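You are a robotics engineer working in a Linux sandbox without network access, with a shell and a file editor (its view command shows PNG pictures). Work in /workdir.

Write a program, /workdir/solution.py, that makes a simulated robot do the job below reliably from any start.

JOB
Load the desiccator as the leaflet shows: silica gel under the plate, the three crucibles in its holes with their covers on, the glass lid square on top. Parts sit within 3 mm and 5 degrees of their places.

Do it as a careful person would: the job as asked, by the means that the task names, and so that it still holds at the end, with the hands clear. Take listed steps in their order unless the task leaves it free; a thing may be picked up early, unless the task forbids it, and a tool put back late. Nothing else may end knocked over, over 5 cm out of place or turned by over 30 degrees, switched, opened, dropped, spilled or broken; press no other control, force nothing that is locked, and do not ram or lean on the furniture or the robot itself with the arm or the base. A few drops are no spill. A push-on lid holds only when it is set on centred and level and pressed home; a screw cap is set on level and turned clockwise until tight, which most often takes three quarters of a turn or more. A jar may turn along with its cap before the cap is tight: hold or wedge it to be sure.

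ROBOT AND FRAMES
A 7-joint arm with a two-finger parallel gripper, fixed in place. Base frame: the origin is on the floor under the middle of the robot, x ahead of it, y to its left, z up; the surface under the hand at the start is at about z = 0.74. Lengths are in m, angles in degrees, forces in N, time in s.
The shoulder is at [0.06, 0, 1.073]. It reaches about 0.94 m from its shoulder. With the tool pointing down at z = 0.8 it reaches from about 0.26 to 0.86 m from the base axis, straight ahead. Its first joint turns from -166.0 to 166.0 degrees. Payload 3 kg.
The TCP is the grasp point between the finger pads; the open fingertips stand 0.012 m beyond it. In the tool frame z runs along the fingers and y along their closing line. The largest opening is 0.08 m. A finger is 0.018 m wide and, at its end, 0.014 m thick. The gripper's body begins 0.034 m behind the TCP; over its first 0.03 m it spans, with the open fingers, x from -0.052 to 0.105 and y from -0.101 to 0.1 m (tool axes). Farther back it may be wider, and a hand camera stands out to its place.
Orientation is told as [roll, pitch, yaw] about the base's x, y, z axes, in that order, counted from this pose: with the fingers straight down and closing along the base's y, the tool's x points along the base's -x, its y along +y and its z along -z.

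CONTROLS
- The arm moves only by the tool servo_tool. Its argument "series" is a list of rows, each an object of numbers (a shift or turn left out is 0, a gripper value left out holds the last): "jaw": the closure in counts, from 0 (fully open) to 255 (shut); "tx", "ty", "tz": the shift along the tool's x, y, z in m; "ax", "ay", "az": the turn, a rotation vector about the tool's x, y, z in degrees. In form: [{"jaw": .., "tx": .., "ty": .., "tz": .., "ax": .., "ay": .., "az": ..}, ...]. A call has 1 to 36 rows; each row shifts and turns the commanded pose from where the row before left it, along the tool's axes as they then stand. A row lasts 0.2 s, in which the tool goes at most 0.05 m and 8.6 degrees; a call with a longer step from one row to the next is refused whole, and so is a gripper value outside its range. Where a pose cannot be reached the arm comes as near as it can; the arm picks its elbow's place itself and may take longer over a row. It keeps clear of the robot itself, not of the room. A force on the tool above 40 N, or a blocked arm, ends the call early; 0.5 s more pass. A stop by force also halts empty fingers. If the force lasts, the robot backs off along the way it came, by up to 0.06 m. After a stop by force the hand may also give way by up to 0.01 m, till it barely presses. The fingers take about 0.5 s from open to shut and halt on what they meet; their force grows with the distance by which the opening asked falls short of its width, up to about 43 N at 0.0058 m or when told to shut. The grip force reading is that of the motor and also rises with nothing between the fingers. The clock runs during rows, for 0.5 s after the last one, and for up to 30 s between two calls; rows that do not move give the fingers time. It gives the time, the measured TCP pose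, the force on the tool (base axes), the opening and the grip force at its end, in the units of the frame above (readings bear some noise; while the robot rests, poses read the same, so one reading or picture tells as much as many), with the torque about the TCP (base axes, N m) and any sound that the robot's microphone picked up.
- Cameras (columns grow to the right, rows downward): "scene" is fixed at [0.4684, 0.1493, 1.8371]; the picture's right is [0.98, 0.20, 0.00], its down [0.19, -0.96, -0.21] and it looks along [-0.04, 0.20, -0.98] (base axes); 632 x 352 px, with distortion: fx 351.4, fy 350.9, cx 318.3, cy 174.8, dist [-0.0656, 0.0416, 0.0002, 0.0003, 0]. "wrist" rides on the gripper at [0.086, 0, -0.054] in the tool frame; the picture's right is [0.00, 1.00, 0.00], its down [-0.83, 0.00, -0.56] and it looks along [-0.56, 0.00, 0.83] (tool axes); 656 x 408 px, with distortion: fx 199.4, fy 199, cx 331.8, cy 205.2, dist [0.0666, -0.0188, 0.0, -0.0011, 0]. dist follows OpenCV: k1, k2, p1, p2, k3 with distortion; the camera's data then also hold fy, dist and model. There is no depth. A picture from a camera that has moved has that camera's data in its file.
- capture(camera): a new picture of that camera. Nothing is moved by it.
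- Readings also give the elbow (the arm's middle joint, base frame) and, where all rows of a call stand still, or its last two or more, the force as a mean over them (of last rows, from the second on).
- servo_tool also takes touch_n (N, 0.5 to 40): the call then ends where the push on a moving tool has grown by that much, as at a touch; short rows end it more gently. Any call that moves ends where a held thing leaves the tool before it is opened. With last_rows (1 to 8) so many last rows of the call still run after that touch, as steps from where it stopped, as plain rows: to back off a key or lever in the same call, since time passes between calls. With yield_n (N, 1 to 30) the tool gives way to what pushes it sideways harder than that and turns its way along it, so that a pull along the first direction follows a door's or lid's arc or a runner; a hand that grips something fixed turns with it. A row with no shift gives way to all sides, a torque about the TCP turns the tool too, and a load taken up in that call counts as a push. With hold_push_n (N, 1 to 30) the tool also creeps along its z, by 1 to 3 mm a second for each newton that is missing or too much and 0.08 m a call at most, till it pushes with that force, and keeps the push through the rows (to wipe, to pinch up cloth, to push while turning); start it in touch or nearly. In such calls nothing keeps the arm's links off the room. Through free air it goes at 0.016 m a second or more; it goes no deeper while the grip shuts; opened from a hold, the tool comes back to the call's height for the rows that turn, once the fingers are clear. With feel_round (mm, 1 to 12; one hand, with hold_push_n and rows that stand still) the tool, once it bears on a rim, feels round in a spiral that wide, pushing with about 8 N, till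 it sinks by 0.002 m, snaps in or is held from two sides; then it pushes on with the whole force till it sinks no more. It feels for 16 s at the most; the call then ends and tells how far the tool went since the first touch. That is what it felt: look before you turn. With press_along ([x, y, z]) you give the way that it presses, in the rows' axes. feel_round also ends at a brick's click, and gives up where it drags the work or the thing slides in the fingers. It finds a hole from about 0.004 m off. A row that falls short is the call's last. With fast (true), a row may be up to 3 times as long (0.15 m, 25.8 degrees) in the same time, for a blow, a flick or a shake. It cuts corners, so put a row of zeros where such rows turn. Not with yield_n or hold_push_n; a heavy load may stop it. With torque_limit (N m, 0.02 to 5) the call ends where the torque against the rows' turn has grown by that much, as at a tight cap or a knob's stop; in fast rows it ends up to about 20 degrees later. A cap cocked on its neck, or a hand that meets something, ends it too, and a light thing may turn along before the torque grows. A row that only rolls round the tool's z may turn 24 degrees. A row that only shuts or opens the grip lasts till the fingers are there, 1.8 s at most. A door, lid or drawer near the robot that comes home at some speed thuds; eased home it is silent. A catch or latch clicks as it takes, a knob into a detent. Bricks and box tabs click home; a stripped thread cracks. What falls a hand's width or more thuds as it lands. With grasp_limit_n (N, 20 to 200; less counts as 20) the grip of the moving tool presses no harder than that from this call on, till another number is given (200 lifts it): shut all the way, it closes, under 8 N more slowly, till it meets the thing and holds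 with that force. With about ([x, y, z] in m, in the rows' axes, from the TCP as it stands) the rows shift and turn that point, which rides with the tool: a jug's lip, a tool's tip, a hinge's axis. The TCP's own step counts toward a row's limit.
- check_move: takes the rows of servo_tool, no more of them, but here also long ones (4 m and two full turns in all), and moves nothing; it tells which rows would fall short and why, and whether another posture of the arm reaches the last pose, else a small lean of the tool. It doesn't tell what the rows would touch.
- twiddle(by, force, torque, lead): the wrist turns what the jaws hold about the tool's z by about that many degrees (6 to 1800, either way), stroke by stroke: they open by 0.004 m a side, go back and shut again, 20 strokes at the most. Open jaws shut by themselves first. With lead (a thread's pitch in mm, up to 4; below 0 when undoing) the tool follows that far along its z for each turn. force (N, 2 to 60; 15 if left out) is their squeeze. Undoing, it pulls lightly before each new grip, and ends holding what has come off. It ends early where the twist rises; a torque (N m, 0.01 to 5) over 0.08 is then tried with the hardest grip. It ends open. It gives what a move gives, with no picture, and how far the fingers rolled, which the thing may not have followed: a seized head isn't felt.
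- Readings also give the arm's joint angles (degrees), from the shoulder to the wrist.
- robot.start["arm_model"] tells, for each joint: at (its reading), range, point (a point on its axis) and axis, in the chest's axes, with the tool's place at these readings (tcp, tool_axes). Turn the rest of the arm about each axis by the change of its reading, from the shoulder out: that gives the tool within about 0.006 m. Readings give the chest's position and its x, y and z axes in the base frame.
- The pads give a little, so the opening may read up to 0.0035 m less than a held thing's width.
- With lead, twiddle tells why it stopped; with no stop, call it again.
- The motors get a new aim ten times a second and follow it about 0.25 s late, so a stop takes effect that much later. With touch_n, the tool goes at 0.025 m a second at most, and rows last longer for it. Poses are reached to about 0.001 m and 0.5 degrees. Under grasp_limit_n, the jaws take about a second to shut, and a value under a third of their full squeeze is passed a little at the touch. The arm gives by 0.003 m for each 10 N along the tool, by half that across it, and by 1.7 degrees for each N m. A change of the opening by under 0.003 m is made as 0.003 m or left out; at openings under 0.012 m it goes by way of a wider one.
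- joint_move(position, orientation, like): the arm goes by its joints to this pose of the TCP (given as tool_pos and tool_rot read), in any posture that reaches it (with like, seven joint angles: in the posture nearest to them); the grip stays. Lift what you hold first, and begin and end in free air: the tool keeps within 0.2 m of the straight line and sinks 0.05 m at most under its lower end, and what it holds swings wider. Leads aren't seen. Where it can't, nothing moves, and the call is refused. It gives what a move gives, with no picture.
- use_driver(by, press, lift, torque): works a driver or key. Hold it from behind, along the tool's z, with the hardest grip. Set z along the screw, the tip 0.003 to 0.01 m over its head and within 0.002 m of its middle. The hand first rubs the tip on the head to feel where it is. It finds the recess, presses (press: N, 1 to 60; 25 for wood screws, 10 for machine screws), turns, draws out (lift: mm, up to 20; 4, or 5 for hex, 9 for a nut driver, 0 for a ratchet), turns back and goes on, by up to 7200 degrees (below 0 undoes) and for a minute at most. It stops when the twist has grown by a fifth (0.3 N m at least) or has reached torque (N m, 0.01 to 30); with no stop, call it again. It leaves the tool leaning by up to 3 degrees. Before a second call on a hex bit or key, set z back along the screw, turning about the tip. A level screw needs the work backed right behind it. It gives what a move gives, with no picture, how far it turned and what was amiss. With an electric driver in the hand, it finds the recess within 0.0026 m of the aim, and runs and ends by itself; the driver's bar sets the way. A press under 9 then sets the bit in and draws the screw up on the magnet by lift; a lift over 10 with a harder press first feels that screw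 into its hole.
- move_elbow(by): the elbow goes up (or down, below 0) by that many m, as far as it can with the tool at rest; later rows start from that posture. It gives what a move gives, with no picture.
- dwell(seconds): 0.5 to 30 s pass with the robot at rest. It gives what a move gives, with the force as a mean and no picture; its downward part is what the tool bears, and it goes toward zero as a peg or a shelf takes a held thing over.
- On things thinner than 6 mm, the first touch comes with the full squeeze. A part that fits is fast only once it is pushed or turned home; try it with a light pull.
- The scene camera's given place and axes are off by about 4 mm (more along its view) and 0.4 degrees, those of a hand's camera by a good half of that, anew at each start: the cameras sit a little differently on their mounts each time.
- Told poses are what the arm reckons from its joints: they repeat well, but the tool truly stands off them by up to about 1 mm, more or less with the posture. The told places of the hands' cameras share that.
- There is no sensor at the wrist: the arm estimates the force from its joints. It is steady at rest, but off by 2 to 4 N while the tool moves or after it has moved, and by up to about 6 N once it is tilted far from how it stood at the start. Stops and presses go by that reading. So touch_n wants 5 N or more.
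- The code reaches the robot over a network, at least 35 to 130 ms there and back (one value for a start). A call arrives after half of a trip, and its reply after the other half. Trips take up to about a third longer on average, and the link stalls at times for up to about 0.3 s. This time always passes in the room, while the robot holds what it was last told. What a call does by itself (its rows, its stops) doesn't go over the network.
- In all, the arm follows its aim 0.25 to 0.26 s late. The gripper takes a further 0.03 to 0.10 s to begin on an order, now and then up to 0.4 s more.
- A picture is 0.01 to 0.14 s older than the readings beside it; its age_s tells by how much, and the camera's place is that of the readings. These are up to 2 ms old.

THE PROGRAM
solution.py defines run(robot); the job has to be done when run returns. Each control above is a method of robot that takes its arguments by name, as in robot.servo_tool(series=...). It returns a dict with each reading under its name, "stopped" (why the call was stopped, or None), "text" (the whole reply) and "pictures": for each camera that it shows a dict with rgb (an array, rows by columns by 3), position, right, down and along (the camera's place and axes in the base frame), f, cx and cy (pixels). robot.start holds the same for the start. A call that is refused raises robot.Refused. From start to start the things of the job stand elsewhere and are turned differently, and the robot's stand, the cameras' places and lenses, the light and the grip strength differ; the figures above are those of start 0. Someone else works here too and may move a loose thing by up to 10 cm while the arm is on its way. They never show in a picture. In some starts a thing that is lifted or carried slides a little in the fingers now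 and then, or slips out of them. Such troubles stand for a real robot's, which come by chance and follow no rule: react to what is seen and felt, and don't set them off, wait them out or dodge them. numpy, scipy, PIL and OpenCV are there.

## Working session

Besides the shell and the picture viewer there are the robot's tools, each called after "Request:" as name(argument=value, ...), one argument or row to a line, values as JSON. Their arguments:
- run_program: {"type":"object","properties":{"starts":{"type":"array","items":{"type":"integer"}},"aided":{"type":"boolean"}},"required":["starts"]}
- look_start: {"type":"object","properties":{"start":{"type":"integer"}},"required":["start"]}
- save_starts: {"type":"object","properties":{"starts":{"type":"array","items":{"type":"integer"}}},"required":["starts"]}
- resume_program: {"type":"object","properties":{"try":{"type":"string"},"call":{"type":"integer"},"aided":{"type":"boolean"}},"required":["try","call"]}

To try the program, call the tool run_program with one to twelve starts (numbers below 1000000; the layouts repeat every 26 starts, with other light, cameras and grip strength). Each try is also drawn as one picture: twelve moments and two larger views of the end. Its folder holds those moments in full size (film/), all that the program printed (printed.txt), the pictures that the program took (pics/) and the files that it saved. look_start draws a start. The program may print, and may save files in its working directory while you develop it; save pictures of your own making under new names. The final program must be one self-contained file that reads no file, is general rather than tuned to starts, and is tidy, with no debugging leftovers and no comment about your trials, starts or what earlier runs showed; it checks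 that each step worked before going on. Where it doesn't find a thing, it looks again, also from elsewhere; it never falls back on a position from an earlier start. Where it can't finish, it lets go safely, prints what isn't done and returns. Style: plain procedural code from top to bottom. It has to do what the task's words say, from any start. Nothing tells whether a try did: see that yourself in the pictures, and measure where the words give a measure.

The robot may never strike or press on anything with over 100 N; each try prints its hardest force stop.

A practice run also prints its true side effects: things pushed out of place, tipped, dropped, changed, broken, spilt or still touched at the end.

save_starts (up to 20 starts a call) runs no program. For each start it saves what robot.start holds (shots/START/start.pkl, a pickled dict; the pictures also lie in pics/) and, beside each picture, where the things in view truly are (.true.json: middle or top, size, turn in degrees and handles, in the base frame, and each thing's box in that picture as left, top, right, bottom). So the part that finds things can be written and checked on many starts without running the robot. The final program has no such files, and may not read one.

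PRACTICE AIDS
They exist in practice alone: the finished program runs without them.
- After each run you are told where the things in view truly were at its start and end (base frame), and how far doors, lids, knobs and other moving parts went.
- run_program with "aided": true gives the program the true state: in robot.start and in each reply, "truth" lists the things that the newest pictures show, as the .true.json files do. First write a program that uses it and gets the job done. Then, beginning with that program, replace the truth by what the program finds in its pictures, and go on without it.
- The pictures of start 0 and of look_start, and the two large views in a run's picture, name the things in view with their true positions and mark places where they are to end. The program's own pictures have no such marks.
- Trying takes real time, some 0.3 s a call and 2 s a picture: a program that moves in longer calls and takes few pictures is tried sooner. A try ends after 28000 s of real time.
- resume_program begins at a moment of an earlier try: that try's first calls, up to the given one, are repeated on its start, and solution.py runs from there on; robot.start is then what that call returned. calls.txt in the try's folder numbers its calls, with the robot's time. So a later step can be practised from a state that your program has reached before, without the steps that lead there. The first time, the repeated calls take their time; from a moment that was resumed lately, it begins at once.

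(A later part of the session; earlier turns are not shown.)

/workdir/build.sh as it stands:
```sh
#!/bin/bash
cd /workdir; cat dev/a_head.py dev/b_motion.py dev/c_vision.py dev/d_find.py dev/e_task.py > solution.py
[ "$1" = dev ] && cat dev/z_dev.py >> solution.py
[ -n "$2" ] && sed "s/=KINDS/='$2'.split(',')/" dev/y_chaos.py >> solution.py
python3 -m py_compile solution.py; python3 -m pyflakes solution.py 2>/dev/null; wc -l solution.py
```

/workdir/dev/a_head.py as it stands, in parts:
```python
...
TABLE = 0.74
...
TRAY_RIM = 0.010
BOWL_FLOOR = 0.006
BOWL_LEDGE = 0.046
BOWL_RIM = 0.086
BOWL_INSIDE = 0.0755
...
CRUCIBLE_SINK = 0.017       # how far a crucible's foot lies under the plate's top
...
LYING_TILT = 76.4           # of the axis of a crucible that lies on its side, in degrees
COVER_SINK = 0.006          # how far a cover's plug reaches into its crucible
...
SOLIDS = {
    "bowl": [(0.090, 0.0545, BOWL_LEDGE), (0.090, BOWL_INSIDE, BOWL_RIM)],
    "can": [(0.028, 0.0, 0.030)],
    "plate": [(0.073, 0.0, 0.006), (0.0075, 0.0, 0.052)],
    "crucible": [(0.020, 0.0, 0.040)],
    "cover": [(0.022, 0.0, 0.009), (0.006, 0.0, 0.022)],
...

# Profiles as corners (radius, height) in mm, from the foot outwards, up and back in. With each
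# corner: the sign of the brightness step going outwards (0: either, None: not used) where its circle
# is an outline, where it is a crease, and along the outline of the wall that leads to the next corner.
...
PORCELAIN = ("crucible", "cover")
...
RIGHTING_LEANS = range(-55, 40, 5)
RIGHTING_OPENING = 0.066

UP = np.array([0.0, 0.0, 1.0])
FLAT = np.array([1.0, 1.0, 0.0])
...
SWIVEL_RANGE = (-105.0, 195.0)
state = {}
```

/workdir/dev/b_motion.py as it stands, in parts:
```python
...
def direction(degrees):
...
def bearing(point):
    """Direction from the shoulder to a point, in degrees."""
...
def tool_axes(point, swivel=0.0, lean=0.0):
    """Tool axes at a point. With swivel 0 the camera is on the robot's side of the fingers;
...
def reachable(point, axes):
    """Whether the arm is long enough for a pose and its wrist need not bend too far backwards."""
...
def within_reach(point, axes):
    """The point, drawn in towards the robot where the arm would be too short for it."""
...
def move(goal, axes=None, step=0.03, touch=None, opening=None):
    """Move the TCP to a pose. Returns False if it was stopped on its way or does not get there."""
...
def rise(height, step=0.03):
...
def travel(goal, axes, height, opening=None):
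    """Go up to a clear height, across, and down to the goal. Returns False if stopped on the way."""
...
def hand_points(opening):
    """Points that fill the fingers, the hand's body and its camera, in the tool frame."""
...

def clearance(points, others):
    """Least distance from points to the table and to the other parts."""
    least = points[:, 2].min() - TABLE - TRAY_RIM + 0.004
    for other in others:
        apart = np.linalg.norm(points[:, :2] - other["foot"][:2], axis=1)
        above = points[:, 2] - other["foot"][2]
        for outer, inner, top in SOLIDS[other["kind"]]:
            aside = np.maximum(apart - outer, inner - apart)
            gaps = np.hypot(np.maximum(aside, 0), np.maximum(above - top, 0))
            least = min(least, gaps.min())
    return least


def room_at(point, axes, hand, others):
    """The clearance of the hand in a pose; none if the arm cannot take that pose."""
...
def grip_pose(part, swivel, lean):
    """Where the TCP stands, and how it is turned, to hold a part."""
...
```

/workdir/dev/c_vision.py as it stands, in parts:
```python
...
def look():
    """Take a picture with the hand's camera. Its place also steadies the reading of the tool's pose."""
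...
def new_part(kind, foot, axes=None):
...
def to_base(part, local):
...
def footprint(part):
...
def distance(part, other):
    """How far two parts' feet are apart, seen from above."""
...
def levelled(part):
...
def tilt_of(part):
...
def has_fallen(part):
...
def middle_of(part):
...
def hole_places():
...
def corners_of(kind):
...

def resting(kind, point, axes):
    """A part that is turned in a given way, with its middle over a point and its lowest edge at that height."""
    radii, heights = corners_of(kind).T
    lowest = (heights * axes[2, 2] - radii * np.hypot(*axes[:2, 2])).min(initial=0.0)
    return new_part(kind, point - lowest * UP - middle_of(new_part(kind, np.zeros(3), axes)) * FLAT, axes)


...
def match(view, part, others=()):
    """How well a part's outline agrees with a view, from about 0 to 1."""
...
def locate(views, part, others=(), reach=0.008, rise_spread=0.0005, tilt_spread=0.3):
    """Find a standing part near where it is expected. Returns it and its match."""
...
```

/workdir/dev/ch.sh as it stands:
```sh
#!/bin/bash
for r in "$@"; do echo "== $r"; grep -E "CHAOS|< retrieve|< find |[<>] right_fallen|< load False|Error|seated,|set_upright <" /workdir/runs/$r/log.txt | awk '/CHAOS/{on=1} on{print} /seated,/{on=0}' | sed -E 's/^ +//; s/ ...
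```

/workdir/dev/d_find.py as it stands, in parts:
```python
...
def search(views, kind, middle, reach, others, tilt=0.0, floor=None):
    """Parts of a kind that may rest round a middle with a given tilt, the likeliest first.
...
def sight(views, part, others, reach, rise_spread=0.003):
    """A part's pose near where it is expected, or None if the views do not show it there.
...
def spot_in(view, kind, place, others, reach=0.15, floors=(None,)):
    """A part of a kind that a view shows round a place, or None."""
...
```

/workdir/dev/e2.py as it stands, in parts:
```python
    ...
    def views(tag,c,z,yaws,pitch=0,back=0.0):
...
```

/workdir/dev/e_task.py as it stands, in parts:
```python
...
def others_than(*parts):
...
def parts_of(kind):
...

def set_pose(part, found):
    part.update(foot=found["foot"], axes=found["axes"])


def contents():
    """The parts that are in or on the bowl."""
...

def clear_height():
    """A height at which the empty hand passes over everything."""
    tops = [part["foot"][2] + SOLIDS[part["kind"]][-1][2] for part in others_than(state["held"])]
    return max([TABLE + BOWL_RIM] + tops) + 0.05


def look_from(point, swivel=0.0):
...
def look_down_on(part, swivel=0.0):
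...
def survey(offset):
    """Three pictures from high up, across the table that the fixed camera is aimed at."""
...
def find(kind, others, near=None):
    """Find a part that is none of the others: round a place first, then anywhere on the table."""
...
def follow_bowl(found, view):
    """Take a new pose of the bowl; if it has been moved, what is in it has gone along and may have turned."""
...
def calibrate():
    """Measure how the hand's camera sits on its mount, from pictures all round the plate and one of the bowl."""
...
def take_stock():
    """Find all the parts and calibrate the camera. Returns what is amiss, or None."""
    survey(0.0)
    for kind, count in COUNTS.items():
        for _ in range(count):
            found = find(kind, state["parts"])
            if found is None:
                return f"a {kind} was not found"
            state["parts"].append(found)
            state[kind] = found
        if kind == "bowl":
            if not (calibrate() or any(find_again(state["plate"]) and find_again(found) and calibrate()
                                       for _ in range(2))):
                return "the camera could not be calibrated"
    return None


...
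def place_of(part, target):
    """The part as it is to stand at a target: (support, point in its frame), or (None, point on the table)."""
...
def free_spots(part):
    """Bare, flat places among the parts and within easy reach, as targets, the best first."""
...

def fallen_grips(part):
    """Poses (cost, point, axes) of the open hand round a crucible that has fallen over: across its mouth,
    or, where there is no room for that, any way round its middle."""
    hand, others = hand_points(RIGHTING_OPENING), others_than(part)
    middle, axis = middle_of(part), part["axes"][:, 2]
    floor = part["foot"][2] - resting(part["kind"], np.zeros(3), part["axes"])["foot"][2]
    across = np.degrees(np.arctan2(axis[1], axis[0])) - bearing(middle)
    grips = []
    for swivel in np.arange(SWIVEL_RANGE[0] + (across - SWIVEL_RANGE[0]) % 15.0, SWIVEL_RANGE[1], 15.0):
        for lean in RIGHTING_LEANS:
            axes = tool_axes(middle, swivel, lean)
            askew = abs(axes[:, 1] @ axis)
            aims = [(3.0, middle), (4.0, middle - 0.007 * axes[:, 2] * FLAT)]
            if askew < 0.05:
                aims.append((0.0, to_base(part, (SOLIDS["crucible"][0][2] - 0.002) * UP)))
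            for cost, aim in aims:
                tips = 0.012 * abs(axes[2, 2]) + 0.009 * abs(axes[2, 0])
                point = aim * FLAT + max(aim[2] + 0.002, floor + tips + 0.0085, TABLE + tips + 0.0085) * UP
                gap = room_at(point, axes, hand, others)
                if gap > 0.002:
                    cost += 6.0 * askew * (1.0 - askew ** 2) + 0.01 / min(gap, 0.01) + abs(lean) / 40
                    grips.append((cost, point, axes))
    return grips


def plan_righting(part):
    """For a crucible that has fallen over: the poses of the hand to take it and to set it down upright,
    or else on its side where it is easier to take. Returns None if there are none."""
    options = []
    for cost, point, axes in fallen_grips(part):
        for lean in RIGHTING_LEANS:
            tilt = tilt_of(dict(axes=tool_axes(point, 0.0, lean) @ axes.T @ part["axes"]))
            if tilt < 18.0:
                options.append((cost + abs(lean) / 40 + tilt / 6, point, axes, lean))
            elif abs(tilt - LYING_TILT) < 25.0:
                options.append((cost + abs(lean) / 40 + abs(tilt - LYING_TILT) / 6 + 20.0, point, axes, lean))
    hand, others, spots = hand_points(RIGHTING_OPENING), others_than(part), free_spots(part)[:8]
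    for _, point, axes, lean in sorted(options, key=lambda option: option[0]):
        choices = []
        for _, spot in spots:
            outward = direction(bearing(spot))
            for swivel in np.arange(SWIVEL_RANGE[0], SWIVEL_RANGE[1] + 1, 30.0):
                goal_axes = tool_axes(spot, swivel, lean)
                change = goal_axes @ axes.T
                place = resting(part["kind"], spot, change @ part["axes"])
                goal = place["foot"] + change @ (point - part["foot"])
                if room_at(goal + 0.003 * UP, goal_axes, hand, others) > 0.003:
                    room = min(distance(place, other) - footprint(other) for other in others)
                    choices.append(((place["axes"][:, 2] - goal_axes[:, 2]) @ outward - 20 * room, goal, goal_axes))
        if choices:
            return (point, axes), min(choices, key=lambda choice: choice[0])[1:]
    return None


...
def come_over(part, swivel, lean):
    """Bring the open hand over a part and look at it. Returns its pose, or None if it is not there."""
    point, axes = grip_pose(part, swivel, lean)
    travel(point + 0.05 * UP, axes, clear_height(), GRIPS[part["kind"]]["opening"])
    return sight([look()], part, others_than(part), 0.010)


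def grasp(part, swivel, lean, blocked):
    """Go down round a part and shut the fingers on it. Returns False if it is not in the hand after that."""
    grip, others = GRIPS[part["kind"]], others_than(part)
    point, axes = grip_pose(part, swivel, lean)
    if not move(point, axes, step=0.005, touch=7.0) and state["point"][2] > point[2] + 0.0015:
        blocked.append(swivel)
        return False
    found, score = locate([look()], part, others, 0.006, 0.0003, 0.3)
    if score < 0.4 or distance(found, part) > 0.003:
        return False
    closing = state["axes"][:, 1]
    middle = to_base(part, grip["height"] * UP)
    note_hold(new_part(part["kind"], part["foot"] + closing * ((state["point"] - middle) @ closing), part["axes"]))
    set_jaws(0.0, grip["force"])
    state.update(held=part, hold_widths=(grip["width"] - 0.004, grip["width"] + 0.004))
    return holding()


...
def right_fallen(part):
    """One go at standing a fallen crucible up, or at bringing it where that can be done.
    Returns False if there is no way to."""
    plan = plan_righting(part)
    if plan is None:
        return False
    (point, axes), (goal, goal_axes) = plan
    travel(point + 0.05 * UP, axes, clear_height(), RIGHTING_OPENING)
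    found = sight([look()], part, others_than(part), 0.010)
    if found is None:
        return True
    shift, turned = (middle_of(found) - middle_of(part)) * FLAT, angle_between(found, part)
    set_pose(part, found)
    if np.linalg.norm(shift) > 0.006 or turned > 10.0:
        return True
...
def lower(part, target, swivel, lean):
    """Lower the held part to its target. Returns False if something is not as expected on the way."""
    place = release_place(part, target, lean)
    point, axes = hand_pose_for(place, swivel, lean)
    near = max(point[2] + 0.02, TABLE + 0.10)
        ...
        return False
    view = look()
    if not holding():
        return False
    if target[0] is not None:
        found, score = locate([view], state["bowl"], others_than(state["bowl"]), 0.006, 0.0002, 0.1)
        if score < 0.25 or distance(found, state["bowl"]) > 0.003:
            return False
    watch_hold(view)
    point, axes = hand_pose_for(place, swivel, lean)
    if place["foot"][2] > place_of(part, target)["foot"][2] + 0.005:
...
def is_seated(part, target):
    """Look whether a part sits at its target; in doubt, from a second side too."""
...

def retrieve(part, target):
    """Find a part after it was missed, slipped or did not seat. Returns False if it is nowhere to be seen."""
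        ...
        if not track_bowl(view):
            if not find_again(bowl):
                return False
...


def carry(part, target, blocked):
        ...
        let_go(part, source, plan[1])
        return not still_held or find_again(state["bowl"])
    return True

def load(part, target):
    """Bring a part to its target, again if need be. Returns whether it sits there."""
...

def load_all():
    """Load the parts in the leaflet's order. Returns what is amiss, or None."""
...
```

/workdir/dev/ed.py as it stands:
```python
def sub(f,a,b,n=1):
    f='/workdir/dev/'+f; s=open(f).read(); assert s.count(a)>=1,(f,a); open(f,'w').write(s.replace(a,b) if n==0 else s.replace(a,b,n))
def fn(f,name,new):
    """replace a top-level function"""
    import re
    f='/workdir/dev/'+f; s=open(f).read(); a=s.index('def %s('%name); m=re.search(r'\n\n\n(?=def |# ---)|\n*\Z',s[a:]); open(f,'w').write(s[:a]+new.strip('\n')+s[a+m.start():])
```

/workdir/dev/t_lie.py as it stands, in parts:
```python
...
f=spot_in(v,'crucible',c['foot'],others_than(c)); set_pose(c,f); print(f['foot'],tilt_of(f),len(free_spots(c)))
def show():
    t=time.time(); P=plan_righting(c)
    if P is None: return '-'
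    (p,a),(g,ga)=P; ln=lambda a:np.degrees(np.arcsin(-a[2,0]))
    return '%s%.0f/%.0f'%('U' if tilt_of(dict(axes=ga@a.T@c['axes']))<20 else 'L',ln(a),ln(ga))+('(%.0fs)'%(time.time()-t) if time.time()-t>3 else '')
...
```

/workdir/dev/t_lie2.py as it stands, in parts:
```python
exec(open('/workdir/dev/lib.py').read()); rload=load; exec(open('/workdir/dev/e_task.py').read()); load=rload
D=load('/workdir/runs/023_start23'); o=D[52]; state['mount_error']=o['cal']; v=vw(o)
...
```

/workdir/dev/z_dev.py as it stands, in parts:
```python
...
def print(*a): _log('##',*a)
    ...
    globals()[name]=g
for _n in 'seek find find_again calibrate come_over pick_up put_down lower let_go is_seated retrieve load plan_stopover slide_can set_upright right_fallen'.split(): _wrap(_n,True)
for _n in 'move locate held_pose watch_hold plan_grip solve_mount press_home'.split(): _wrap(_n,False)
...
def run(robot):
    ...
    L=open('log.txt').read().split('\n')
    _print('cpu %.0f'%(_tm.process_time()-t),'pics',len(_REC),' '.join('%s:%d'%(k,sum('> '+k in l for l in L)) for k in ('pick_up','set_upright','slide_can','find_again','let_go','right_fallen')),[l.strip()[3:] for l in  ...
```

Request:
run_program(
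  starts=[0,1,3],
  aided=true,
)

```text
start 0: the program ran to its end; ended at 358 s after 222 calls; force stops 0; side effects: none; picture: runs/025_start0/film.png
truly, at the start (base frame, m): desiccator bowl middle [0.516, 0.454, 0.783], turned -26.0 degrees; silica gel can middle [0.808, 0.092, 0.755], turned -9.0 degrees; porcelain plate middle [0.262, 0.552, 0.77], turned -21.0 degrees; crucible middle [0.655, 0.345, 0.764], turned -45.0 degrees; crucible cover middle [0.55, 0.224, 0.753], turned -169.0 degrees; crucible middle [0.706, 0.294, 0.764], turned -45.0 degrees; crucible cover middle [0.646, 0.235, 0.755], turned -45.0 degrees; crucible middle [0.757, 0.243, 0.764], turned -45.0 degrees; crucible cover middle [0.699, 0.182, 0.755], turned -45.0 degrees; desiccator lid middle [0.389, 0.699, 0.783], turned -41.0 degrees; desiccator tray middle [0.331, 0.632, 0.745], turned -41.0 degrees
truly, at the end (base frame, m): desiccator bowl middle [0.516, 0.454, 0.783], turned -26.0 degrees; silica gel can middle [0.516, 0.455, 0.761], turned 29.0 degrees; porcelain plate middle [0.516, 0.455, 0.812], turned -46.0 degrees; crucible middle [0.655, 0.345, 0.764], turned -45.0 degrees; crucible cover middle [0.55, 0.224, 0.753], turned -169.0 degrees; crucible middle [0.545, 0.416, 0.812], turned -65.0 degrees; crucible cover middle [0.646, 0.235, 0.755], turned -45.0 degrees; crucible middle [0.545, 0.482, 0.794], turned -4.0 degrees; crucible cover middle [0.699, 0.182, 0.755], turned -45.0 degrees; desiccator lid middle [0.389, 0.699, 0.783], turned -41.0 degrees; desiccator tray middle [0.331, 0.632, 0.745], turned -41.0 degrees; crucible tray middle [0.7, 0.241, 0.745], turned -45.0 degrees
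cru 176.6/0 cru 47.8/0 cru 40.3/0 cov 232.5/7 cov 254.7/0 cov 327.8/0 lid 276.0/0 pla 1.0/0 can 1.0/0
cpu 41 pics 76 pick_up:16 set_upright:0 slide_can:0 find_again:1 let_go:13 right_fallen:0 ['Not done: a crucible is not in its hole, nor are the steps after that.']

start 1: the program ran to its end; ended at 90 s after 54 calls; force stops 0; side effects: none; picture: runs/025_start1/film.png
truly, at the start (base frame, m): desiccator bowl middle [0.503, 0.501, 0.783], turned -32.0 degrees; silica gel can middle [0.885, 0.156, 0.755], turned -30.0 degrees; porcelain plate middle [0.227, 0.577, 0.77], turned -15.0 degrees; crucible middle [0.655, 0.345, 0.764], turned -45.0 degrees; crucible cover middle [0.518, 0.247, 0.751], turned -119.0 degrees; crucible middle [0.706, 0.294, 0.764], turned -45.0 degrees; crucible cover middle [0.646, 0.235, 0.755], turned -45.0 degrees; crucible middle [0.757, 0.243, 0.764], turned -45.0 degrees; crucible cover middle [0.699, 0.182, 0.755], turned -45.0 degrees; desiccator lid middle [0.338, 0.736, 0.783], turned -35.0 degrees; crucible tray middle [0.7, 0.24, 0.745], turned -45.0 degrees
truly, at the end (base frame, m): desiccator bowl middle [0.503, 0.501, 0.783], turned -32.0 degrees; silica gel can middle [0.968, 0.193, 0.755], turned -29.0 degrees; porcelain plate middle [0.227, 0.577, 0.77], turned -15.0 degrees; crucible middle [0.655, 0.345, 0.764], turned -45.0 degrees; crucible cover middle [0.518, 0.247, 0.751], turned -119.0 degrees; crucible middle [0.706, 0.294, 0.764], turned -45.0 degrees; crucible cover middle [0.646, 0.235, 0.755], turned -45.0 degrees; crucible middle [0.757, 0.243, 0.764], turned -45.0 degrees; crucible cover middle [0.699, 0.182, 0.755], turned -45.0 degrees; desiccator lid middle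 [0.338, 0.736, 0.783], turned -35.0 degrees; crucible tray middle [0.7, 0.24, 0.745], turned -45.0 degrees
cru 217.8/0 cru 289.9/0 cru 362.0/0 cov 254.4/0 cov 302.0/0 cov 374.4/0 lid 287.1/0 pla 286.3/0 can 557.8/0
cpu 17 pics 21 pick_up:0 set_upright:0 slide_can:0 find_again:1 let_go:0 right_fallen:0 ['Not done: the silica gel is not in its place, nor are the steps after that.']

start 3: the program ran to its end; ended at 161 s after 97 calls; force stops 0; side effects: none; picture: runs/025_start3/film.png
truly, at the start (base frame, m): desiccator bowl middle [0.62, 0.345, 0.783], turned -47.0 degrees; silica gel can middle [0.859, 0.028, 0.759], turned 44.0 degrees; porcelain plate middle [0.337, 0.458, 0.77], turned -34.0 degrees; crucible middle [0.761, 0.239, 0.764], turned -45.0 degrees; crucible cover middle [0.69, 0.085, 0.753], turned 139.0 degrees; crucible middle [0.812, 0.188, 0.764], turned -45.0 degrees; crucible cover middle [0.752, 0.129, 0.755], turned -45.0 degrees; crucible middle [0.863, 0.137, 0.764], turned -45.0 degrees; crucible cover middle [0.805, 0.076, 0.755], turned -45.0 degrees; desiccator lid middle [0.494, 0.572, 0.783], turned -54.0 degrees; crucible tray middle [0.806, 0.134, 0.745], turned -45.0 degrees
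truly, at the end (base frame, m): desiccator bowl middle [0.62, 0.345, 0.783], turned -47.0 degrees; silica gel can middle [0.621, 0.346, 0.761], turned 74.0 degrees; porcelain plate middle [0.62, 0.345, 0.812], turned -61.0 degrees; crucible middle [0.751, 0.21, 0.759], turned 3.0 degrees; crucible cover middle [0.69, 0.085, 0.753], turned 139.0 degrees; crucible middle [0.812, 0.188, 0.764], turned -44.0 degrees; crucible cover middle [0.752, 0.129, 0.755], turned -45.0 degrees; crucible middle [0.753, 0.174, 0.76], turned 15.0 degrees; crucible cover middle [0.805, 0.076, 0.755], turned -45.0 degrees; desiccator lid middle [0.494, 0.572, 0.783], turned -54.0 degrees; crucible tray middle [0.806, 0.134, 0.745], turned -45.0 degrees
cru 176.4/0 cru 319.9/0 cru 188.1/77 cru 248.0/0 cru 216.6/81 cov 269.3/7 cov 253.1/0 cov 326.5/0 lid 259.6/0 pla 0.0/0 can 1.4/0
cpu 24 pics 34 pick_up:3 set_upright:0 slide_can:0 find_again:1 let_go:1 right_fallen:1 ['Not done: a crucible is not in its hole, nor are the steps after that.']
```

```bash
cd /workdir; dev/ch.sh $(ls runs | grep ^025)
```

```text
== 025_start0

CHAOS c 0 12 < find <c [755,243,743] 0 err[1,0,-1] t0> < r ## c seated,0.7 mm off 
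CHAOS c 7 11 < r < r < r < r < r < r < r < r < r < r < r < r < load False 

== 025_start1

== 025_start3

CHAOS c 5 12 < find <c [748,229,759] 79 err[-2,0,4] t77> < r > rf <c [748,229,759] 79 err[-2,0,4] t77> < rf False < load False 
```

```bash
cd /workdir; cat > dev/moved.py <<'E'
import sys,re,glob,numpy as np
for f in sorted(sum([glob.glob('/workdir/runs/%s*/log.txt'%a) for a in sys.argv[1:]],[])):
    L=open(f).read().split('\n'); out=[]
    P=lambda l:np.array(eval(re.search(r'<\w+ (\[.*?\])',l).group(1)))
    for i,l in enumerate(L):
        if '> find_again' in l and not any('held thing left' in x or 'CHAOS' in x or '> let_go' in x for x in L[i-14:i]) or ('> find_again <bowl' in l):
            n=[x for x in L[i:] if '< find ' in x][0]
            if '<' in n[n.index('find'):]:
                a,b=P(l),P(n); d=np.hypot(*(a-b)[:2])
                if d>12: out.append('%s %.0fmm r%.0f>%.0f'%(re.search(r'<(\w+)',l).group(1),d,np.hypot(a[0]-60,a[1]),np.hypot(b[0]-60,b[1])))
    if out: print(f.split('/')[-2],'; '.join(out))
E
python3 dev/moved.py 01 02; awk '/CHAOS/{n++} n==2' runs/025_start0/log.txt | grep -v "^ *locate" | sed -E 's/^ *(> [a-z_]+) .*\) ?(.*)$/\1 \2/; s/^ +//; s/, /,/g' | cut -c1-130 | sed -n 6,22p; python3 - <<'E'
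import cv2,numpy as np,pickle
def im(r,k): return cv2.imdecode(pickle.load(open('/workdir/runs/%s/views.pkl'%r,'rb'))[k]['pic']['rgb'],1)[...,::-1]
cv2.imwrite('/workdir/view/a.png',np.vstack([np.hstack([im('025_start0',-2),im('025_start0',-1)]),np.hstack([im('025_start1',-1),im('025_start3',-1)])]))
E
```

```text
022_start13 bowl 85mm r666>750
022_start2 crucible 100mm r733>640
022_start9 bowl 53mm r615>576
023_start17 bowl 68mm r634>678
025_start1 can 90mm r838>925
< let_go None t=198
> retrieve 
pic 42 call 130
< retrieve True t=201
plan_grip (82.5 0)
> come_over <crucible [544.8,415.7,792.7] 0 err[0,0,1] t0> 82.5 0
pic 43 call 133
< come_over <crucible [546.9,413.7,794.5] 0 err[2,-2,2] t0> t=206
> pick_up 
pic 44 call 135
< pick_up False t=209
> let_go 0
< let_go None t=212
> retrieve 
pic 45 call 139
< retrieve True t=215
plan_grip (82.5 0)
```

View /workdir/view/a.png

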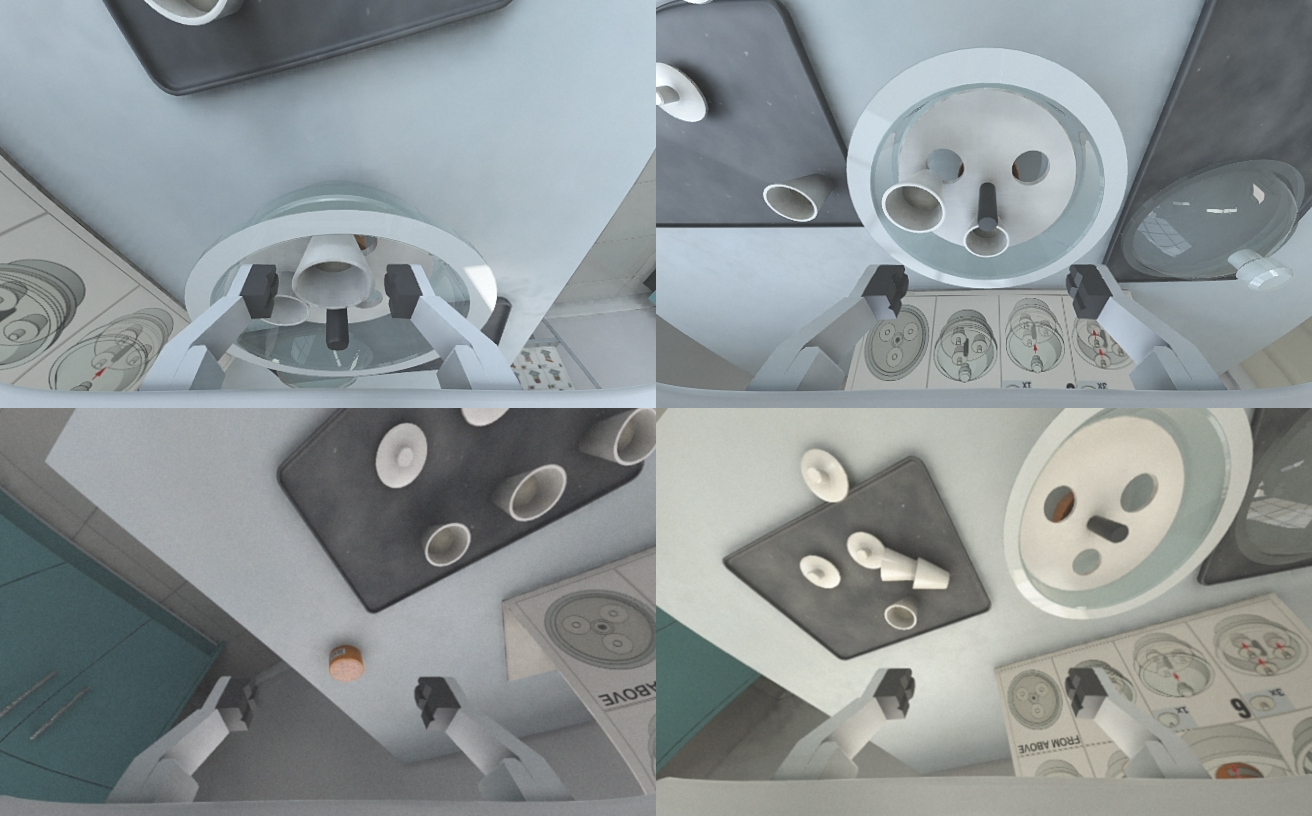

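```bash
cd /workdir; awk '/CHAOS/{n++} n==2' runs/025_start0/log.txt | sed -E 's/^ *(> [a-z_]+) .*\) ?(.*)$/\1 \2/; s/^ +//; s/, /,/g' | cut -c1-130 | awk '/> come_over/{on=1} on' | head -9; grep -h -A3 "> pick_up <cru" runs/02[23]*/log.txt | grep locate | sed -E 's/.*err(\[.*\]).*> ([0-9.]+)\)/\1 \2/; s/, /,/g' | sort -k2 | awk '{printf "%s %.2f  ",$1,$2}' | cut -c1-900;  echo; awk '/> load <can/{on=1} on' runs/025_start1/log.txt | grep -v "^ *locate" | sed -E 's/^ +//; s/, /,/g' | cut -c1-110 | uniq | head -20
```

```text
> come_over <crucible [544.8,415.7,792.7] 0 err[0,0,1] t0> 82.5 0
pic 43 call 133
locate (<crucible [546.9,413.7,794.5] 0 err[2,-2,2] t0> 0.856)
locate (<crucible [546.7,414.1,793.5] 1 err[2,-2,1] t0> 0.9302)
< come_over <crucible [546.9,413.7,794.5] 0 err[2,-2,2] t0> t=206
> pick_up 
pic 44 call 135
locate (<crucible [547.9,412.1,794.4] 0 err[3,-4,2] t0> 0.1735)
< pick_up False t=209
[-1,0,0] 0.73  [0,-1,0] 0.74  [0,-2,1] 0.76  [0,-1,0] 0.77  [-1,-1,0] 0.77  [0,-1,0] 0.77  [-1,-1,0] 0.78  [-2,0,0] 0.79  [0,0,0] 0.79  [-2,0,0] 0.79  [-1,0,0] 0.79  [0,0,0] 0.80  [1,0,0] 0.80  [0,-1,0] 0.80  [-1,0,0] 0.80  [0,0,0] 0.80  [0,-1,0] 0.80  [-1,-1,0] 0.81  [1,0,0] 0.81  [0,0,0] 0.81  [-2,1,0] 0.81  [-1,0,0] 0.82  [-2,0,0] 0.82  [0,0,0] 0.83  [-1,0,0] 0.83  [-1,0,0] 0.83  [-1,0,0] 0.84  [-1,0,0] 0.84  [-1,0,0] 0.84  [-1,1,0] 0.85  [-1,-1,0] 0.86  [0,0,0] 0.86  [0,0,0] 0.86  [0,0,0] 0.87  [-1,0,0] 0.87  [-1,0,0] 0.87  [-1,0,0] 0.88  [-1,-1,0] 0.88  [-1,0,0] 0.88  [-1,0,0] 0.90  [-1,0,0] 0.91  [-1,0,1] 0.91  [-1,-1,0] 0.92  [-2,-1,0] 0.93  [-1,0,0] 0.93  [-1,0,0] 0.93  [0,0,0] 0.94  [0,0,0] 0.94  [-2,-1,0] 0.94  

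> load <can [883.4,155.8,741.7] 0 err[-2,0,2] t0> (<bowl [502.5,501.4,740.0] 0 err[0,0,0] t0> [0.0,0.0,0.006])
plan_grip None
> plan_stopover <can [883.4,155.8,741.7] 0 err[-2,0,2] t0> (<bowl [502.5,501.4,740.0] 0 err[0,0,0] t0> [0.0,0.
plan_grip (0 15)
plan_grip (67.5 10)
< plan_stopover ((None [0.5478,0.3668,0.74]) (0 15)) t=75
> come_over <can [883.4,155.8,741.7] 0 err[-2,0,2] t0> 0 15
pic 19 call 49
< come_over None t=81
> retrieve <can [883.4,155.8,741.7] 0 err[-51,-22,2] t0> (<bowl [502.5,501.4,740.0] 0 err[0,0,0] t0> [0.0,0.0,
> find_again <can [883.4,155.8,741.7] 0 err[-51,-22,2] t0>
> find can [9] [0.8834,0.1558,0.7417]
> seek can [0.8834,0.1558,0.7417] [9] 0
pic 20 call 52
< seek <can [964.9,193.0,741.6] 0 err[-3,0,2] t0> t=84
< find <can [964.9,193.0,741.6] 0 err[-3,0,2] t0> t=84
< find_again True t=84
< retrieve True t=84
plan_grip None
> plan_stopover <can [964.9,193.0,741.6] 0 err[-3,0,2] t0> (<bowl [502.5,501.4,740.0] 0 err[0,0,0] t0> [0.0,0.
```

```bash
cd /workdir; python3 - <<'E'
exec(open('/workdir/dev/ed.py').read())
sub('a_head.py','RIGHTING_OPENING = 0.066\n','')
fn('b_motion.py','clearance','''
def tubes_of(part):
    """Upright tubes (axis, outer radius, inner radius, height of the top) that enclose a part as it lies."""
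    if has_fallen(part):
        balls = [(to_base(part, height * UP), radius) for height, radius in FALLEN_CRUCIBLE]
        return [(middle, radius, 0.0, middle[2] + radius) for middle, radius in balls]
    return [(part["foot"], outer, inner, part["foot"][2] + top) for outer, inner, top in SOLIDS[part["kind"]]]


def clearance(points, others):
    """Least distance from points to the table and to the other parts."""
    least = points[:, 2].min() - TABLE - TRAY_RIM + 0.004
    for other in others:
        for middle, outer, inner, top in tubes_of(other):
            apart = np.hypot(points[:, 0] - middle[0], points[:, 1] - middle[1])
            aside = np.maximum(apart - outer, inner - apart)
            least = min(least, np.hypot(np.maximum(aside, 0), np.maximum(points[:, 2] - top, 0)).min())
    return least
''')
sub('a_head.py','''
# Profiles as corners''','''# Balls (height on the axis, radius) that enclose a crucible whichever way it lies.
FALLEN_CRUCIBLE = [(0.006, 0.013), (0.019, 0.016), (0.034, 0.021)]

# Profiles as corners''')
sub('c_vision.py','''def resting(kind, point, axes):
    """A part that is turned in a given way, with its middle over a point and its lowest edge at that height."""
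    radii, heights = corners_of(kind).T
    lowest = (heights * axes[2, 2] - radii * np.hypot(*axes[:2, 2])).min(initial=0.0)
    return new_part(kind, point - lowest * UP - middle_of(new_part(kind, np.zeros(3), axes)) * FLAT, axes)
''','''def extent(part, way):
    """How far a part reaches from the origin in a given direction."""
    radii, heights = corners_of(part["kind"]).T
    local = way @ part["axes"]
    return part["foot"] @ way + (heights * local[2] + radii * np.hypot(*local[:2])).max(initial=0.0)


def resting(kind, point, axes):
    """A part that is turned in a given way, with its middle over a point and its lowest edge at that height."""
    part = new_part(kind, np.zeros(3), axes)
    return new_part(kind, point + extent(part, -UP) * UP - middle_of(part) * FLAT, axes)
''')
fn('e_task.py','fallen_grips','''
def fallen_grips(part):
    """Poses (cost, point, axes, opening) of the hand round a crucible that has fallen over: across its
    mouth, or, where there is no room for that, any way round its middle."""
    others = [other for other in others_than(part) if distance(other, part) < 0.3]
    middle, axis, floor = middle_of(part), part["axes"][:, 2], max(-extent(part, -UP), TABLE)
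    across = np.degrees(np.arctan2(axis[1], axis[0])) - bearing(middle)
    grips = []
    for swivel in np.arange(SWIVEL_RANGE[0] + (across - SWIVEL_RANGE[0]) % 15.0, SWIVEL_RANGE[1], 15.0):
        closing = tool_axes(middle, swivel)[:, 1]
        left, right = extent(part, closing), -extent(part, -closing)
        centre = middle + closing * ((left + right) / 2 - middle @ closing)
        opening, askew = left - right + 0.013, abs(closing @ axis)
        hand = hand_points(opening)
        for lean in RIGHTING_LEANS:
            axes = tool_axes(middle, swivel, lean)
            tips = 0.012 * abs(axes[2, 2]) + 0.009 * abs(axes[2, 0])
            aims = [(3.0, centre), (4.0, centre - 0.007 * axes[:, 2] * FLAT)]
            if askew < 0.05:
                aims.append((0.0, to_base(part, (SOLIDS["crucible"][0][2] - 0.002) * UP)))
            for cost, aim in aims:
                point = aim * FLAT + max(aim[2] + 0.002, floor + tips + 0.0085) * UP
                gap = room_at(point, axes, hand, others)
                if gap > 0.001:
                    cost += 6.0 * askew * (1.0 - askew ** 2) + 0.01 / min(gap, 0.01) + abs(lean) / 40
                    grips.append((cost, point, axes, opening))
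    return grips
''')
fn('e_task.py','plan_righting','''
def plan_righting(part):
    """For a crucible that has fallen over: the hand's opening and its poses to take the crucible and to set
    it down upright, or else on its side where it is easier to take. Returns None if there are none."""
    options = []
    for cost, point, axes, opening in fallen_grips(part):
        for lean in RIGHTING_LEANS:
            tilt = tilt_of(dict(axes=tool_axes(point, 0.0, lean) @ axes.T @ part["axes"]))
            if tilt < 18.0 or abs(tilt - LYING_TILT) < 25.0:
                rest = tilt / 6 if tilt < 18.0 else 20.0 + abs(tilt - LYING_TILT) / 6
                options.append((cost + abs(lean) / 40 + rest, point, axes, opening, lean))
    others, spots = others_than(part), free_spots(part)[:12]
    for _, point, axes, opening, lean in sorted(options, key=lambda option: option[0]):
        hand, choices = hand_points(opening), []
        for _, spot in spots:
            for swivel in np.arange(SWIVEL_RANGE[0], SWIVEL_RANGE[1] + 1, 30.0):
                goal_axes = tool_axes(spot, swivel, lean)
                change = goal_axes @ axes.T
                place = resting(part["kind"], spot, change @ part["axes"])
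                goal = place["foot"] + change @ (point - part["foot"])
                if room_at(goal + 0.003 * UP, goal_axes, hand, others) > 0.003:
                    room = min(distance(place, other) - footprint(other) for other in others)
                    away = (place["axes"][:, 2] - goal_axes[:, 2]) @ direction(bearing(spot))
                    choices.append((away - 20.0 * room, goal, goal_axes))
        if choices:
            return opening, (point, axes), min(choices, key=lambda choice: choice[0])[1:]
    return None
''')
sub('e_task.py','    (point, axes), (goal, goal_axes) = plan','    opening, (point, axes), (goal, goal_axes) = plan')
sub('e_task.py','RIGHTING_OPENING','opening',0)
sub('e_task.py','''def clear_height():
    """A height at which the empty hand passes over everything."""
    tops = [part["foot"][2] + SOLIDS[part["kind"]][-1][2] for part in others_than(state["held"])]''','''def loose_parts(*kinds):
    """The parts of some kinds that are not yet in the bowl."""
    return [part for part in state["parts"] if part["kind"] in kinds and distance(part, state["bowl"]) > BOWL_INSIDE]


def clear_height():
    """A height at which the empty hand passes over everything."""
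    tops = [extent(part, UP) for part in others_than(state["held"])]''')
fn('e_task.py','seek','''
def look_round(place, swivel=0.0):
    """A view of a place from a middling height."""
    outward = direction(bearing(place))
    radius = np.clip((place - state["shoulder"]) @ outward - 0.03, 0.35, 0.76)
    return look_from(state["shoulder"] * FLAT + radius * outward + max(TABLE + 0.19, clear_height()) * UP, swivel)


def seek(kind, place, others, swivel=0.0):
    """Look for a part round a place. Returns it or None."""
    return spot_in(look_round(place, swivel), kind, place, others)
''')
fn('e_task.py','find_again','''
def find_bowl_again():
    """Find the bowl when it is not where it was thought to be. Returns False if it is nowhere to be seen."""
    bowl = state["bowl"]
    found = find("bowl", others_than(bowl, *contents()), bowl["foot"])
    if found is not None:
        follow_bowl(found, look_down_on(found))
    return found is not None


def find_again(part):
    """Find a part that is not where it was thought to be, and the small ones that it may have knocked.
    Returns False if it is nowhere to be seen."""
    near = [other for other in loose_parts(*PORCELAIN) if other is not part and distance(other, part) < 0.12]
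    view = look_round(part["foot"]) if near else None
    lost = [other for other in near if sight([view], other, others_than(other, part), 0.004) is None] + [part]
    while lost:
        found = find(lost[0]["kind"], others_than(*lost), lost[0]["foot"])
        if found is not None:
            set_pose(lost[0], found)
        del lost[0]
    return found is not None
''')
sub('e_task.py','find_again(found) and calibrate()','find_bowl_again() and calibrate()')
sub('e_task.py','find_again(bowl)','find_bowl_again()')
sub('e_task.py','find_again(state["bowl"])','find_bowl_again()')
sub('e_task.py','''    return sight([look()], part, others_than(part), 0.010)
''','''    state["view_over"] = look()
    return sight([state["view_over"]], part, others_than(part), 0.010)
''')
sub('e_task.py','''    found, score = locate([look()], part, others, 0.006, 0.0003, 0.3)
    if score < 0.4 or distance(found, part) > 0.003:
        return False
''','''    view = look()
    found, score = locate([view], part, others, 0.006, 0.0003, 0.3)
    if score < 0.4 or distance(found, part) > 0.003:
        found = locate([state["view_over"], view], part, others, 0.006, 0.004, 0.3)[0]
        if match(view, found, others) < 0.4 or distance(found, part) > 0.006:
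            return False
        set_pose(part, found)
        move(*grip_pose(part, swivel, lean), step=0.002, touch=7.0)
''')
sub('e_task.py','''def retrieve(''','''def draw_nearer(can):
    """Draw the can in with the tips of the shut fingers, where it stands too far out to be gripped.
    Returns False if they do not reach it either."""
    outward = direction(bearing(can["foot"]))
    top = to_base(can, SOLIDS["can"][0][2] * UP)
    axes = tool_axes(top, 180.0, -48.0)
    tip = axes @ [-0.009, 0.0, 0.012]
    point = within_reach(top - 0.010 * outward - 0.002 * UP - tip, axes)
    hand, stroke = hand_points(0.0), -0.045 * outward
    room = min(room_at(point + shift, axes, hand, others_than(can)) for shift in (0 * stroke, stroke))
    if (top - point - tip) @ outward > footprint(can) - 0.001 or room < 0.002:
        return False
    travel(point + 0.03 * UP, axes, clear_height(), 0.0)
    found = sight([look()], can, others_than(can), 0.006)
    if found is not None and distance(found, can) < 0.006:
        move(point - 0.003 * UP, axes, step=0.002, touch=6.0)
        move(state["point"] - 0.0015 * UP, step=0.001)
        move(state["point"] + stroke - 0.001 * UP, step=0.004)
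        can["foot"] = can["foot"] + stroke
    rise(clear_height(), step=0.015)
    return True


def retrieve(''')
sub('e_task.py','''    if plan is None:
        return False
    found = come_over''','''    if plan is None:
        return part["kind"] == "can" and draw_nearer(part)
    found = come_over''')
fn('e_task.py','load_all','''
def load_any(kind, target):
    """Bring one of the loose parts of a kind to a target: first those that the arm has to stretch for, as
    they need most room in the bowl, then the nearest. Returns the part, or None."""
    def rank(part):
        return reachable(*grip_pose(levelled(part), 0.0, 0.0)), distance(part, state["bowl"])

    for part in 2 * sorted(loose_parts(kind), key=rank):
        if load(part, target):
            return part
        if distance(part, state["bowl"]) < footprint(state["bowl"]):
            break
    return None


def load_all():
    """Load the parts in the leaflet's order. Returns what is amiss, or None."""
    bowl, plate = state["bowl"], state["plate"]
    if not load(state["can"], (bowl, BOWL_FLOOR * UP)):
        return "the silica gel is not in its place"
    if not load(plate, (bowl, BOWL_LEDGE * UP)):
        return "the plate is not on its ledge"
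    seats, covers = [], []
    for hole in sorted(hole_places(), key=lambda hole: -np.linalg.norm(to_base(plate, hole) - state["shoulder"])):
        crucible = load_any("crucible", (plate, hole - CRUCIBLE_SINK * UP))
        if crucible is None:
            return "a crucible is not in its hole"
        seats.append((crucible, (SOLIDS["crucible"][0][2] - COVER_SINK) * UP))
    for seat in seats:
        covers.append(load_any("cover", seat))
        if covers[-1] is None:
            return "a cover is not on its crucible"
    for cover, seat in zip(covers[:-1], seats):
        if not is_seated(cover, seat) and not (retrieve(cover, seat) and load(cover, seat)):
            return "a cover is not on its crucible"
    if not load(state["lid"], (bowl, BOWL_RIM * UP)):
        return "the lid is not on the bowl"
    return None
''')
sub('z_dev.py','set_upright right_fallen','set_upright right_fallen draw_nearer find_bowl_again')
sub('z_dev.py',"for k in ('pick_up','set_upright','slide_can','find_again','let_go','right_fallen'))","for k in ('pick_up','set_upright','slide_can','find_again','find_bowl','let_go','right_fallen','draw_nearer') if '> '+k in ''.join(L))")
E
grep -n "parts_of" dev/e_task.py; sed -i 's/^def show():/def show():/; s/(p,a),(g,ga)=P/_,(p,a),(g,ga)=P/' dev/t_lie.py; python3 dev/t_lie.py | cut -c1-110; ./build.sh dev; tail -3 runs/021_start23/calls.txt | cut -c1-100; tail -3 runs/025_start3/calls.txt | cut -c1-100;  tail -2 runs/023_start23/calls.txt | cut -c1-100
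```

```text
9:def parts_of(kind):
[0.63197095 0.29952941 0.75284485] 77.46793712550358 6
L-20/-25
0.1 -60 r0.57 U-45/30 L-20/-20 L-20/-0 L-20/-20 L-20/-20 L-20/-20 L-20/-0 L-20/-20 L-50/35
0.1 -15 r0.64 U-40/35 L-20/-20 L-20/-0 L-20/-20 L-20/-20 L-20/-20 L-20/-0 L-20/-20 L-50/35
0.1 30 r0.67 U-25/35 L-20/-20 L-20/-0 L-20/-20 L-20/-20 L-20/-20 L-20/-0 L-20/-20 -
0.1 75 r0.65 U-40/35 L-20/-20 L-20/-0 L-20/-20 L-20/-20 L-20/-20 L-20/-0 L-20/-20 -
0.1 120 r0.59 U-30/35 L-20/-20 L-20/-0 L-20/-20 L-20/-20 L-20/-20 L-20/-0 L-20/-20 -
0.1 165 r0.51 L-5/-5 - - - - - - - -
0.1 210 r0.47 L-5/-5 - - - - - - - -
0.1 255 r0.50 - - - - - - - - -
0.13 -90 r0.51 U10/-55 U-40/35 L-15/-15 L-15/-15 L-15/-15 L-35/-35 L-15/-15 U20/-55 L-50/30
0.13 -45 r0.61 U-40/35 U-40/35 L-5/-0 L-15/-15 L-10/-10 L-15/-15 L-5/-0 U25/-50 L-50/30
0.16 -60 r0.58 U-40/35 U-40/35 L-0/-0 L10/10 L5/5 L-30/-30 L-0/-0 U15/-55 L-50/30
0.25 -60 r0.60 U-45/30 U-40/35 U-40/35 U-40/35 L-0/-0 U15/-55 U20/-55 U30/-45 L25/-55
0.33 -30 r0.77 U5/-55 U5/-55 L-0/-0 U20/-55 U30/-45 U-40/35 U20/-55 U20/-55 L-50/30
0.37 -30 r0.80 L10/10 L10/10 L10/10 U25/-50 U30/-45 U-45/30 U20/-55 L-5/-0 L25/-55
0.04 -90 r0.55 L-10/-10 U15/-55 U15/-55 L-15/-15 L10/10 U15/-55 U15/-55 L10/10 -
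1574 solution.py
157 236.0 s capture
158 239.6 s servo_tool
159 245.0 s capture
95 151.0 s capture
96 156.4 s servo_tool
97 160.9 s capture
168 274.8 s servo_tool
169 281.0 s capture
```

```bash
cd /workdir; head -14 dev/x_seat.py; grep -E "^pic| pic " runs/021_start23/log.txt | tail -1;  grep -E "^pic| pic " runs/025_start3/log.txt | tail -1
```

```text
import pickle
def restore(robot,run,pic):
    o=pickle.load(open('/workdir/runs/%s/views.pkl'%run,'rb'))[pic]
    state.update(robot=robot, shoulder=np.array([0.06, 0.0, 1.073]), mount_error=o['cal'], mounts=[], parts=o['parts'], held=None)
    for p in state['parts']: state[p['kind']]=p
    take_reading(robot.start)
def run(robot):
    restore(robot,'016_start23',42)
    def tr(p):
        x=min([x for x in robot.capture(camera='wrist')['truth'] if x['name']=='crucible'],key=lambda x:np.linalg.norm(np.array(x['centre'])-p)); return np.array(x['centre']),x['tilt']
    rng=np.random.default_rng(1); plate=state['plate']
    hole=min((to_base(plate,h) for h in hole_places()),key=lambda h:np.linalg.norm(h[:2]-[.538,.288]))-UP*CRUCIBLE_SINK
    home=np.array([.776,.153,.744]); c=home+UP*.02
    for name,h,touch,extra in VAR:
     pic 41 call 157
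     pic 33 call 95
```

```bash
cd /workdir; cat > dev/w_resume.py <<'E'

# ---- practice only: go on from the end of an earlier try
def take_stock():
    D=_pk.load(open('/workdir/runs/RUN/views.pkl','rb')); state.update(mount_error=D[-1]['cal'],parts=D[-1]['parts'])
    for p in state['parts']: state[p['kind']]=p
    state['middle']=state['bowl']['foot'].copy(); survey(0.0)
    for p in loose_parts('can','crucible'):
        if p['foot'][2]>0.76 or p['kind']=='can': find_again(p)
_l0,_la0=load,load_any
def load(p,t): return distance(p,place_of(p,t))<0.004 and p['kind'] in('can','plate') or _l0(p,t)
def load_any(kind,t):
    for p in state['parts']:
        if p['kind']==kind and np.linalg.norm(p['foot']-place_of(p,t)['foot'])<0.004: return p
    return _la0(kind,t) if kind!='cover' else None
E
cat > res.sh <<'E'
#!/bin/bash
cd /workdir; ./build.sh dev >/dev/null; sed "s/RUN/$1/" dev/w_resume.py >> solution.py; tail -1 runs/$1/calls.txt
E
chmod +x res.sh; python3 - <<'E'
exec(open('/workdir/dev/ed.py').read())
s=open('dev/e_task.py').read(); a=s.index('def parts_of'); b=s.index('def set_pose'); open('dev/e_task.py','w').write(s[:a]+s[b:])
open('dev/lib.py','a').write('def parts_of(k): return [p for p in state["parts"] if p["kind"]==k]\n')
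E
./res.sh 023_start23
```

```text
169 281.0 s capture
```

Request:
resume_program(
  try="023_start23",
  call=168,
  aided=true,
)

```text
start 23: the program ran to its end; ended at 275 s after 0 calls; force stops 0; side effects: none; picture: runs/026_start23/film.png
truly, at the start (base frame, m): desiccator bowl middle [0.528, 0.324, 0.783], turned -50.0 degrees; silica gel can middle [0.938, -0.006, 0.755], turned 117.0 degrees; porcelain plate middle [0.299, 0.409, 0.77], turned -20.0 degrees; crucible middle [0.725, 0.204, 0.764], turned -45.0 degrees; crucible cover middle [0.605, 0.085, 0.751], turned -164.0 degrees; crucible middle [0.776, 0.153, 0.764], turned -45.0 degrees; crucible cover middle [0.717, 0.093, 0.755], turned -45.0 degrees; crucible middle [0.827, 0.102, 0.764], turned -45.0 degrees; crucible cover middle [0.769, 0.041, 0.755], turned -45.0 degrees; desiccator lid middle [0.424, 0.558, 0.783], turned -40.0 degrees; desiccator tray middle [0.367, 0.491, 0.745], turned -40.0 degrees
truly, at the end (base frame, m): desiccator bowl middle [0.528, 0.324, 0.783], turned -50.0 degrees; porcelain plate middle [0.527, 0.326, 0.812], turned -45.0 degrees; crucible middle [0.627, 0.32, 0.755], turned 3.0 degrees; crucible cover middle [0.605, 0.085, 0.751], turned -164.0 degrees; crucible middle [0.537, 0.288, 0.794], turned 50.0 degrees; crucible cover middle [0.717, 0.093, 0.755], turned -45.0 degrees; crucible middle [0.555, 0.354, 0.794], turned -9.0 degrees; crucible cover middle [0.769, 0.041, 0.755], turned -45.0 degrees; desiccator lid middle [0.424, 0.558, 0.783], turned -40.0 degrees; crucible tray middle [0.771, 0.099, 0.745], turned -45.0 degrees; desiccator tray middle [0.367, 0.491, 0.745], turned -40.0 degrees
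Traceback (most recent call last):
  File "solution.py", line 1563, in run
    try: _run(_R(robot))
         ~~~~^^^^^^^^^^^
  File "solution.py", line 1496, in run
    amiss = take_stock() or load_all()
            ~~~~~~~~~~^^
  File "solution.py", line 1576, in take_stock
    state['middle']=state['bowl']['foot'].copy(); survey(0.0)
                                                  ~~~~~~^^^^^
  File "solution.py", line 806, in survey
    camera = state["robot"].start["pictures"]["scene"]
             ~~~~~~~~~~~~~~~~~~~~~~~~~~~~~~~~^^^^^^^^^
KeyError: 'scene'

cpu 0 pics 0  []
```

```bash
cd /workdir; r=$(ls runs | tail -1); echo $r; grep -v "^ *locate" runs/$r/log.txt | sed -E 's/^ *(> [a-z_]+) .*\) ?(.*)$/\1 \2/; s/^ +//; s/, /,/g' | grep -E "right_f|move|< find |SOUND|seated,|Error|< load" | cut -c1-150 | head -30
```

```text
026_start23
KeyError: 'scene'
```

```bash
cd /workdir; sed -i "s/    state\['middle'\]=state\['bowl'\]\['foot'\].copy(); survey(0.0)/    state['robot'].start['pictures']['scene']=state['robot'].r.capture(camera='scene')['pictures']['scene']; survey(0.0)/" dev/w_resume.py; ./res.sh 023_start23
cat > dev/last.sh <<'E'
#!/bin/bash
cd /workdir; r=${2:-$(ls runs | tail -1)}; echo $r; grep -v "^ *locate" runs/$r/log.txt | sed -E 's/^ *(> [a-z_]+) .*\) ?(.*)$/\1 \2/; s/^ +//; s/, /,/g; s/crucible/c/g; s/stopped in row [0-9]+: the//' | grep -E "CHAOS|right_f|draw_n|move.*(force|left|block|short)|< find |SOUND|seated,|Error|< load" | cut -c1-130 | head -${1:-30}
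E
chmod +x dev/last.sh
```

```text
169 281.0 s capture
```

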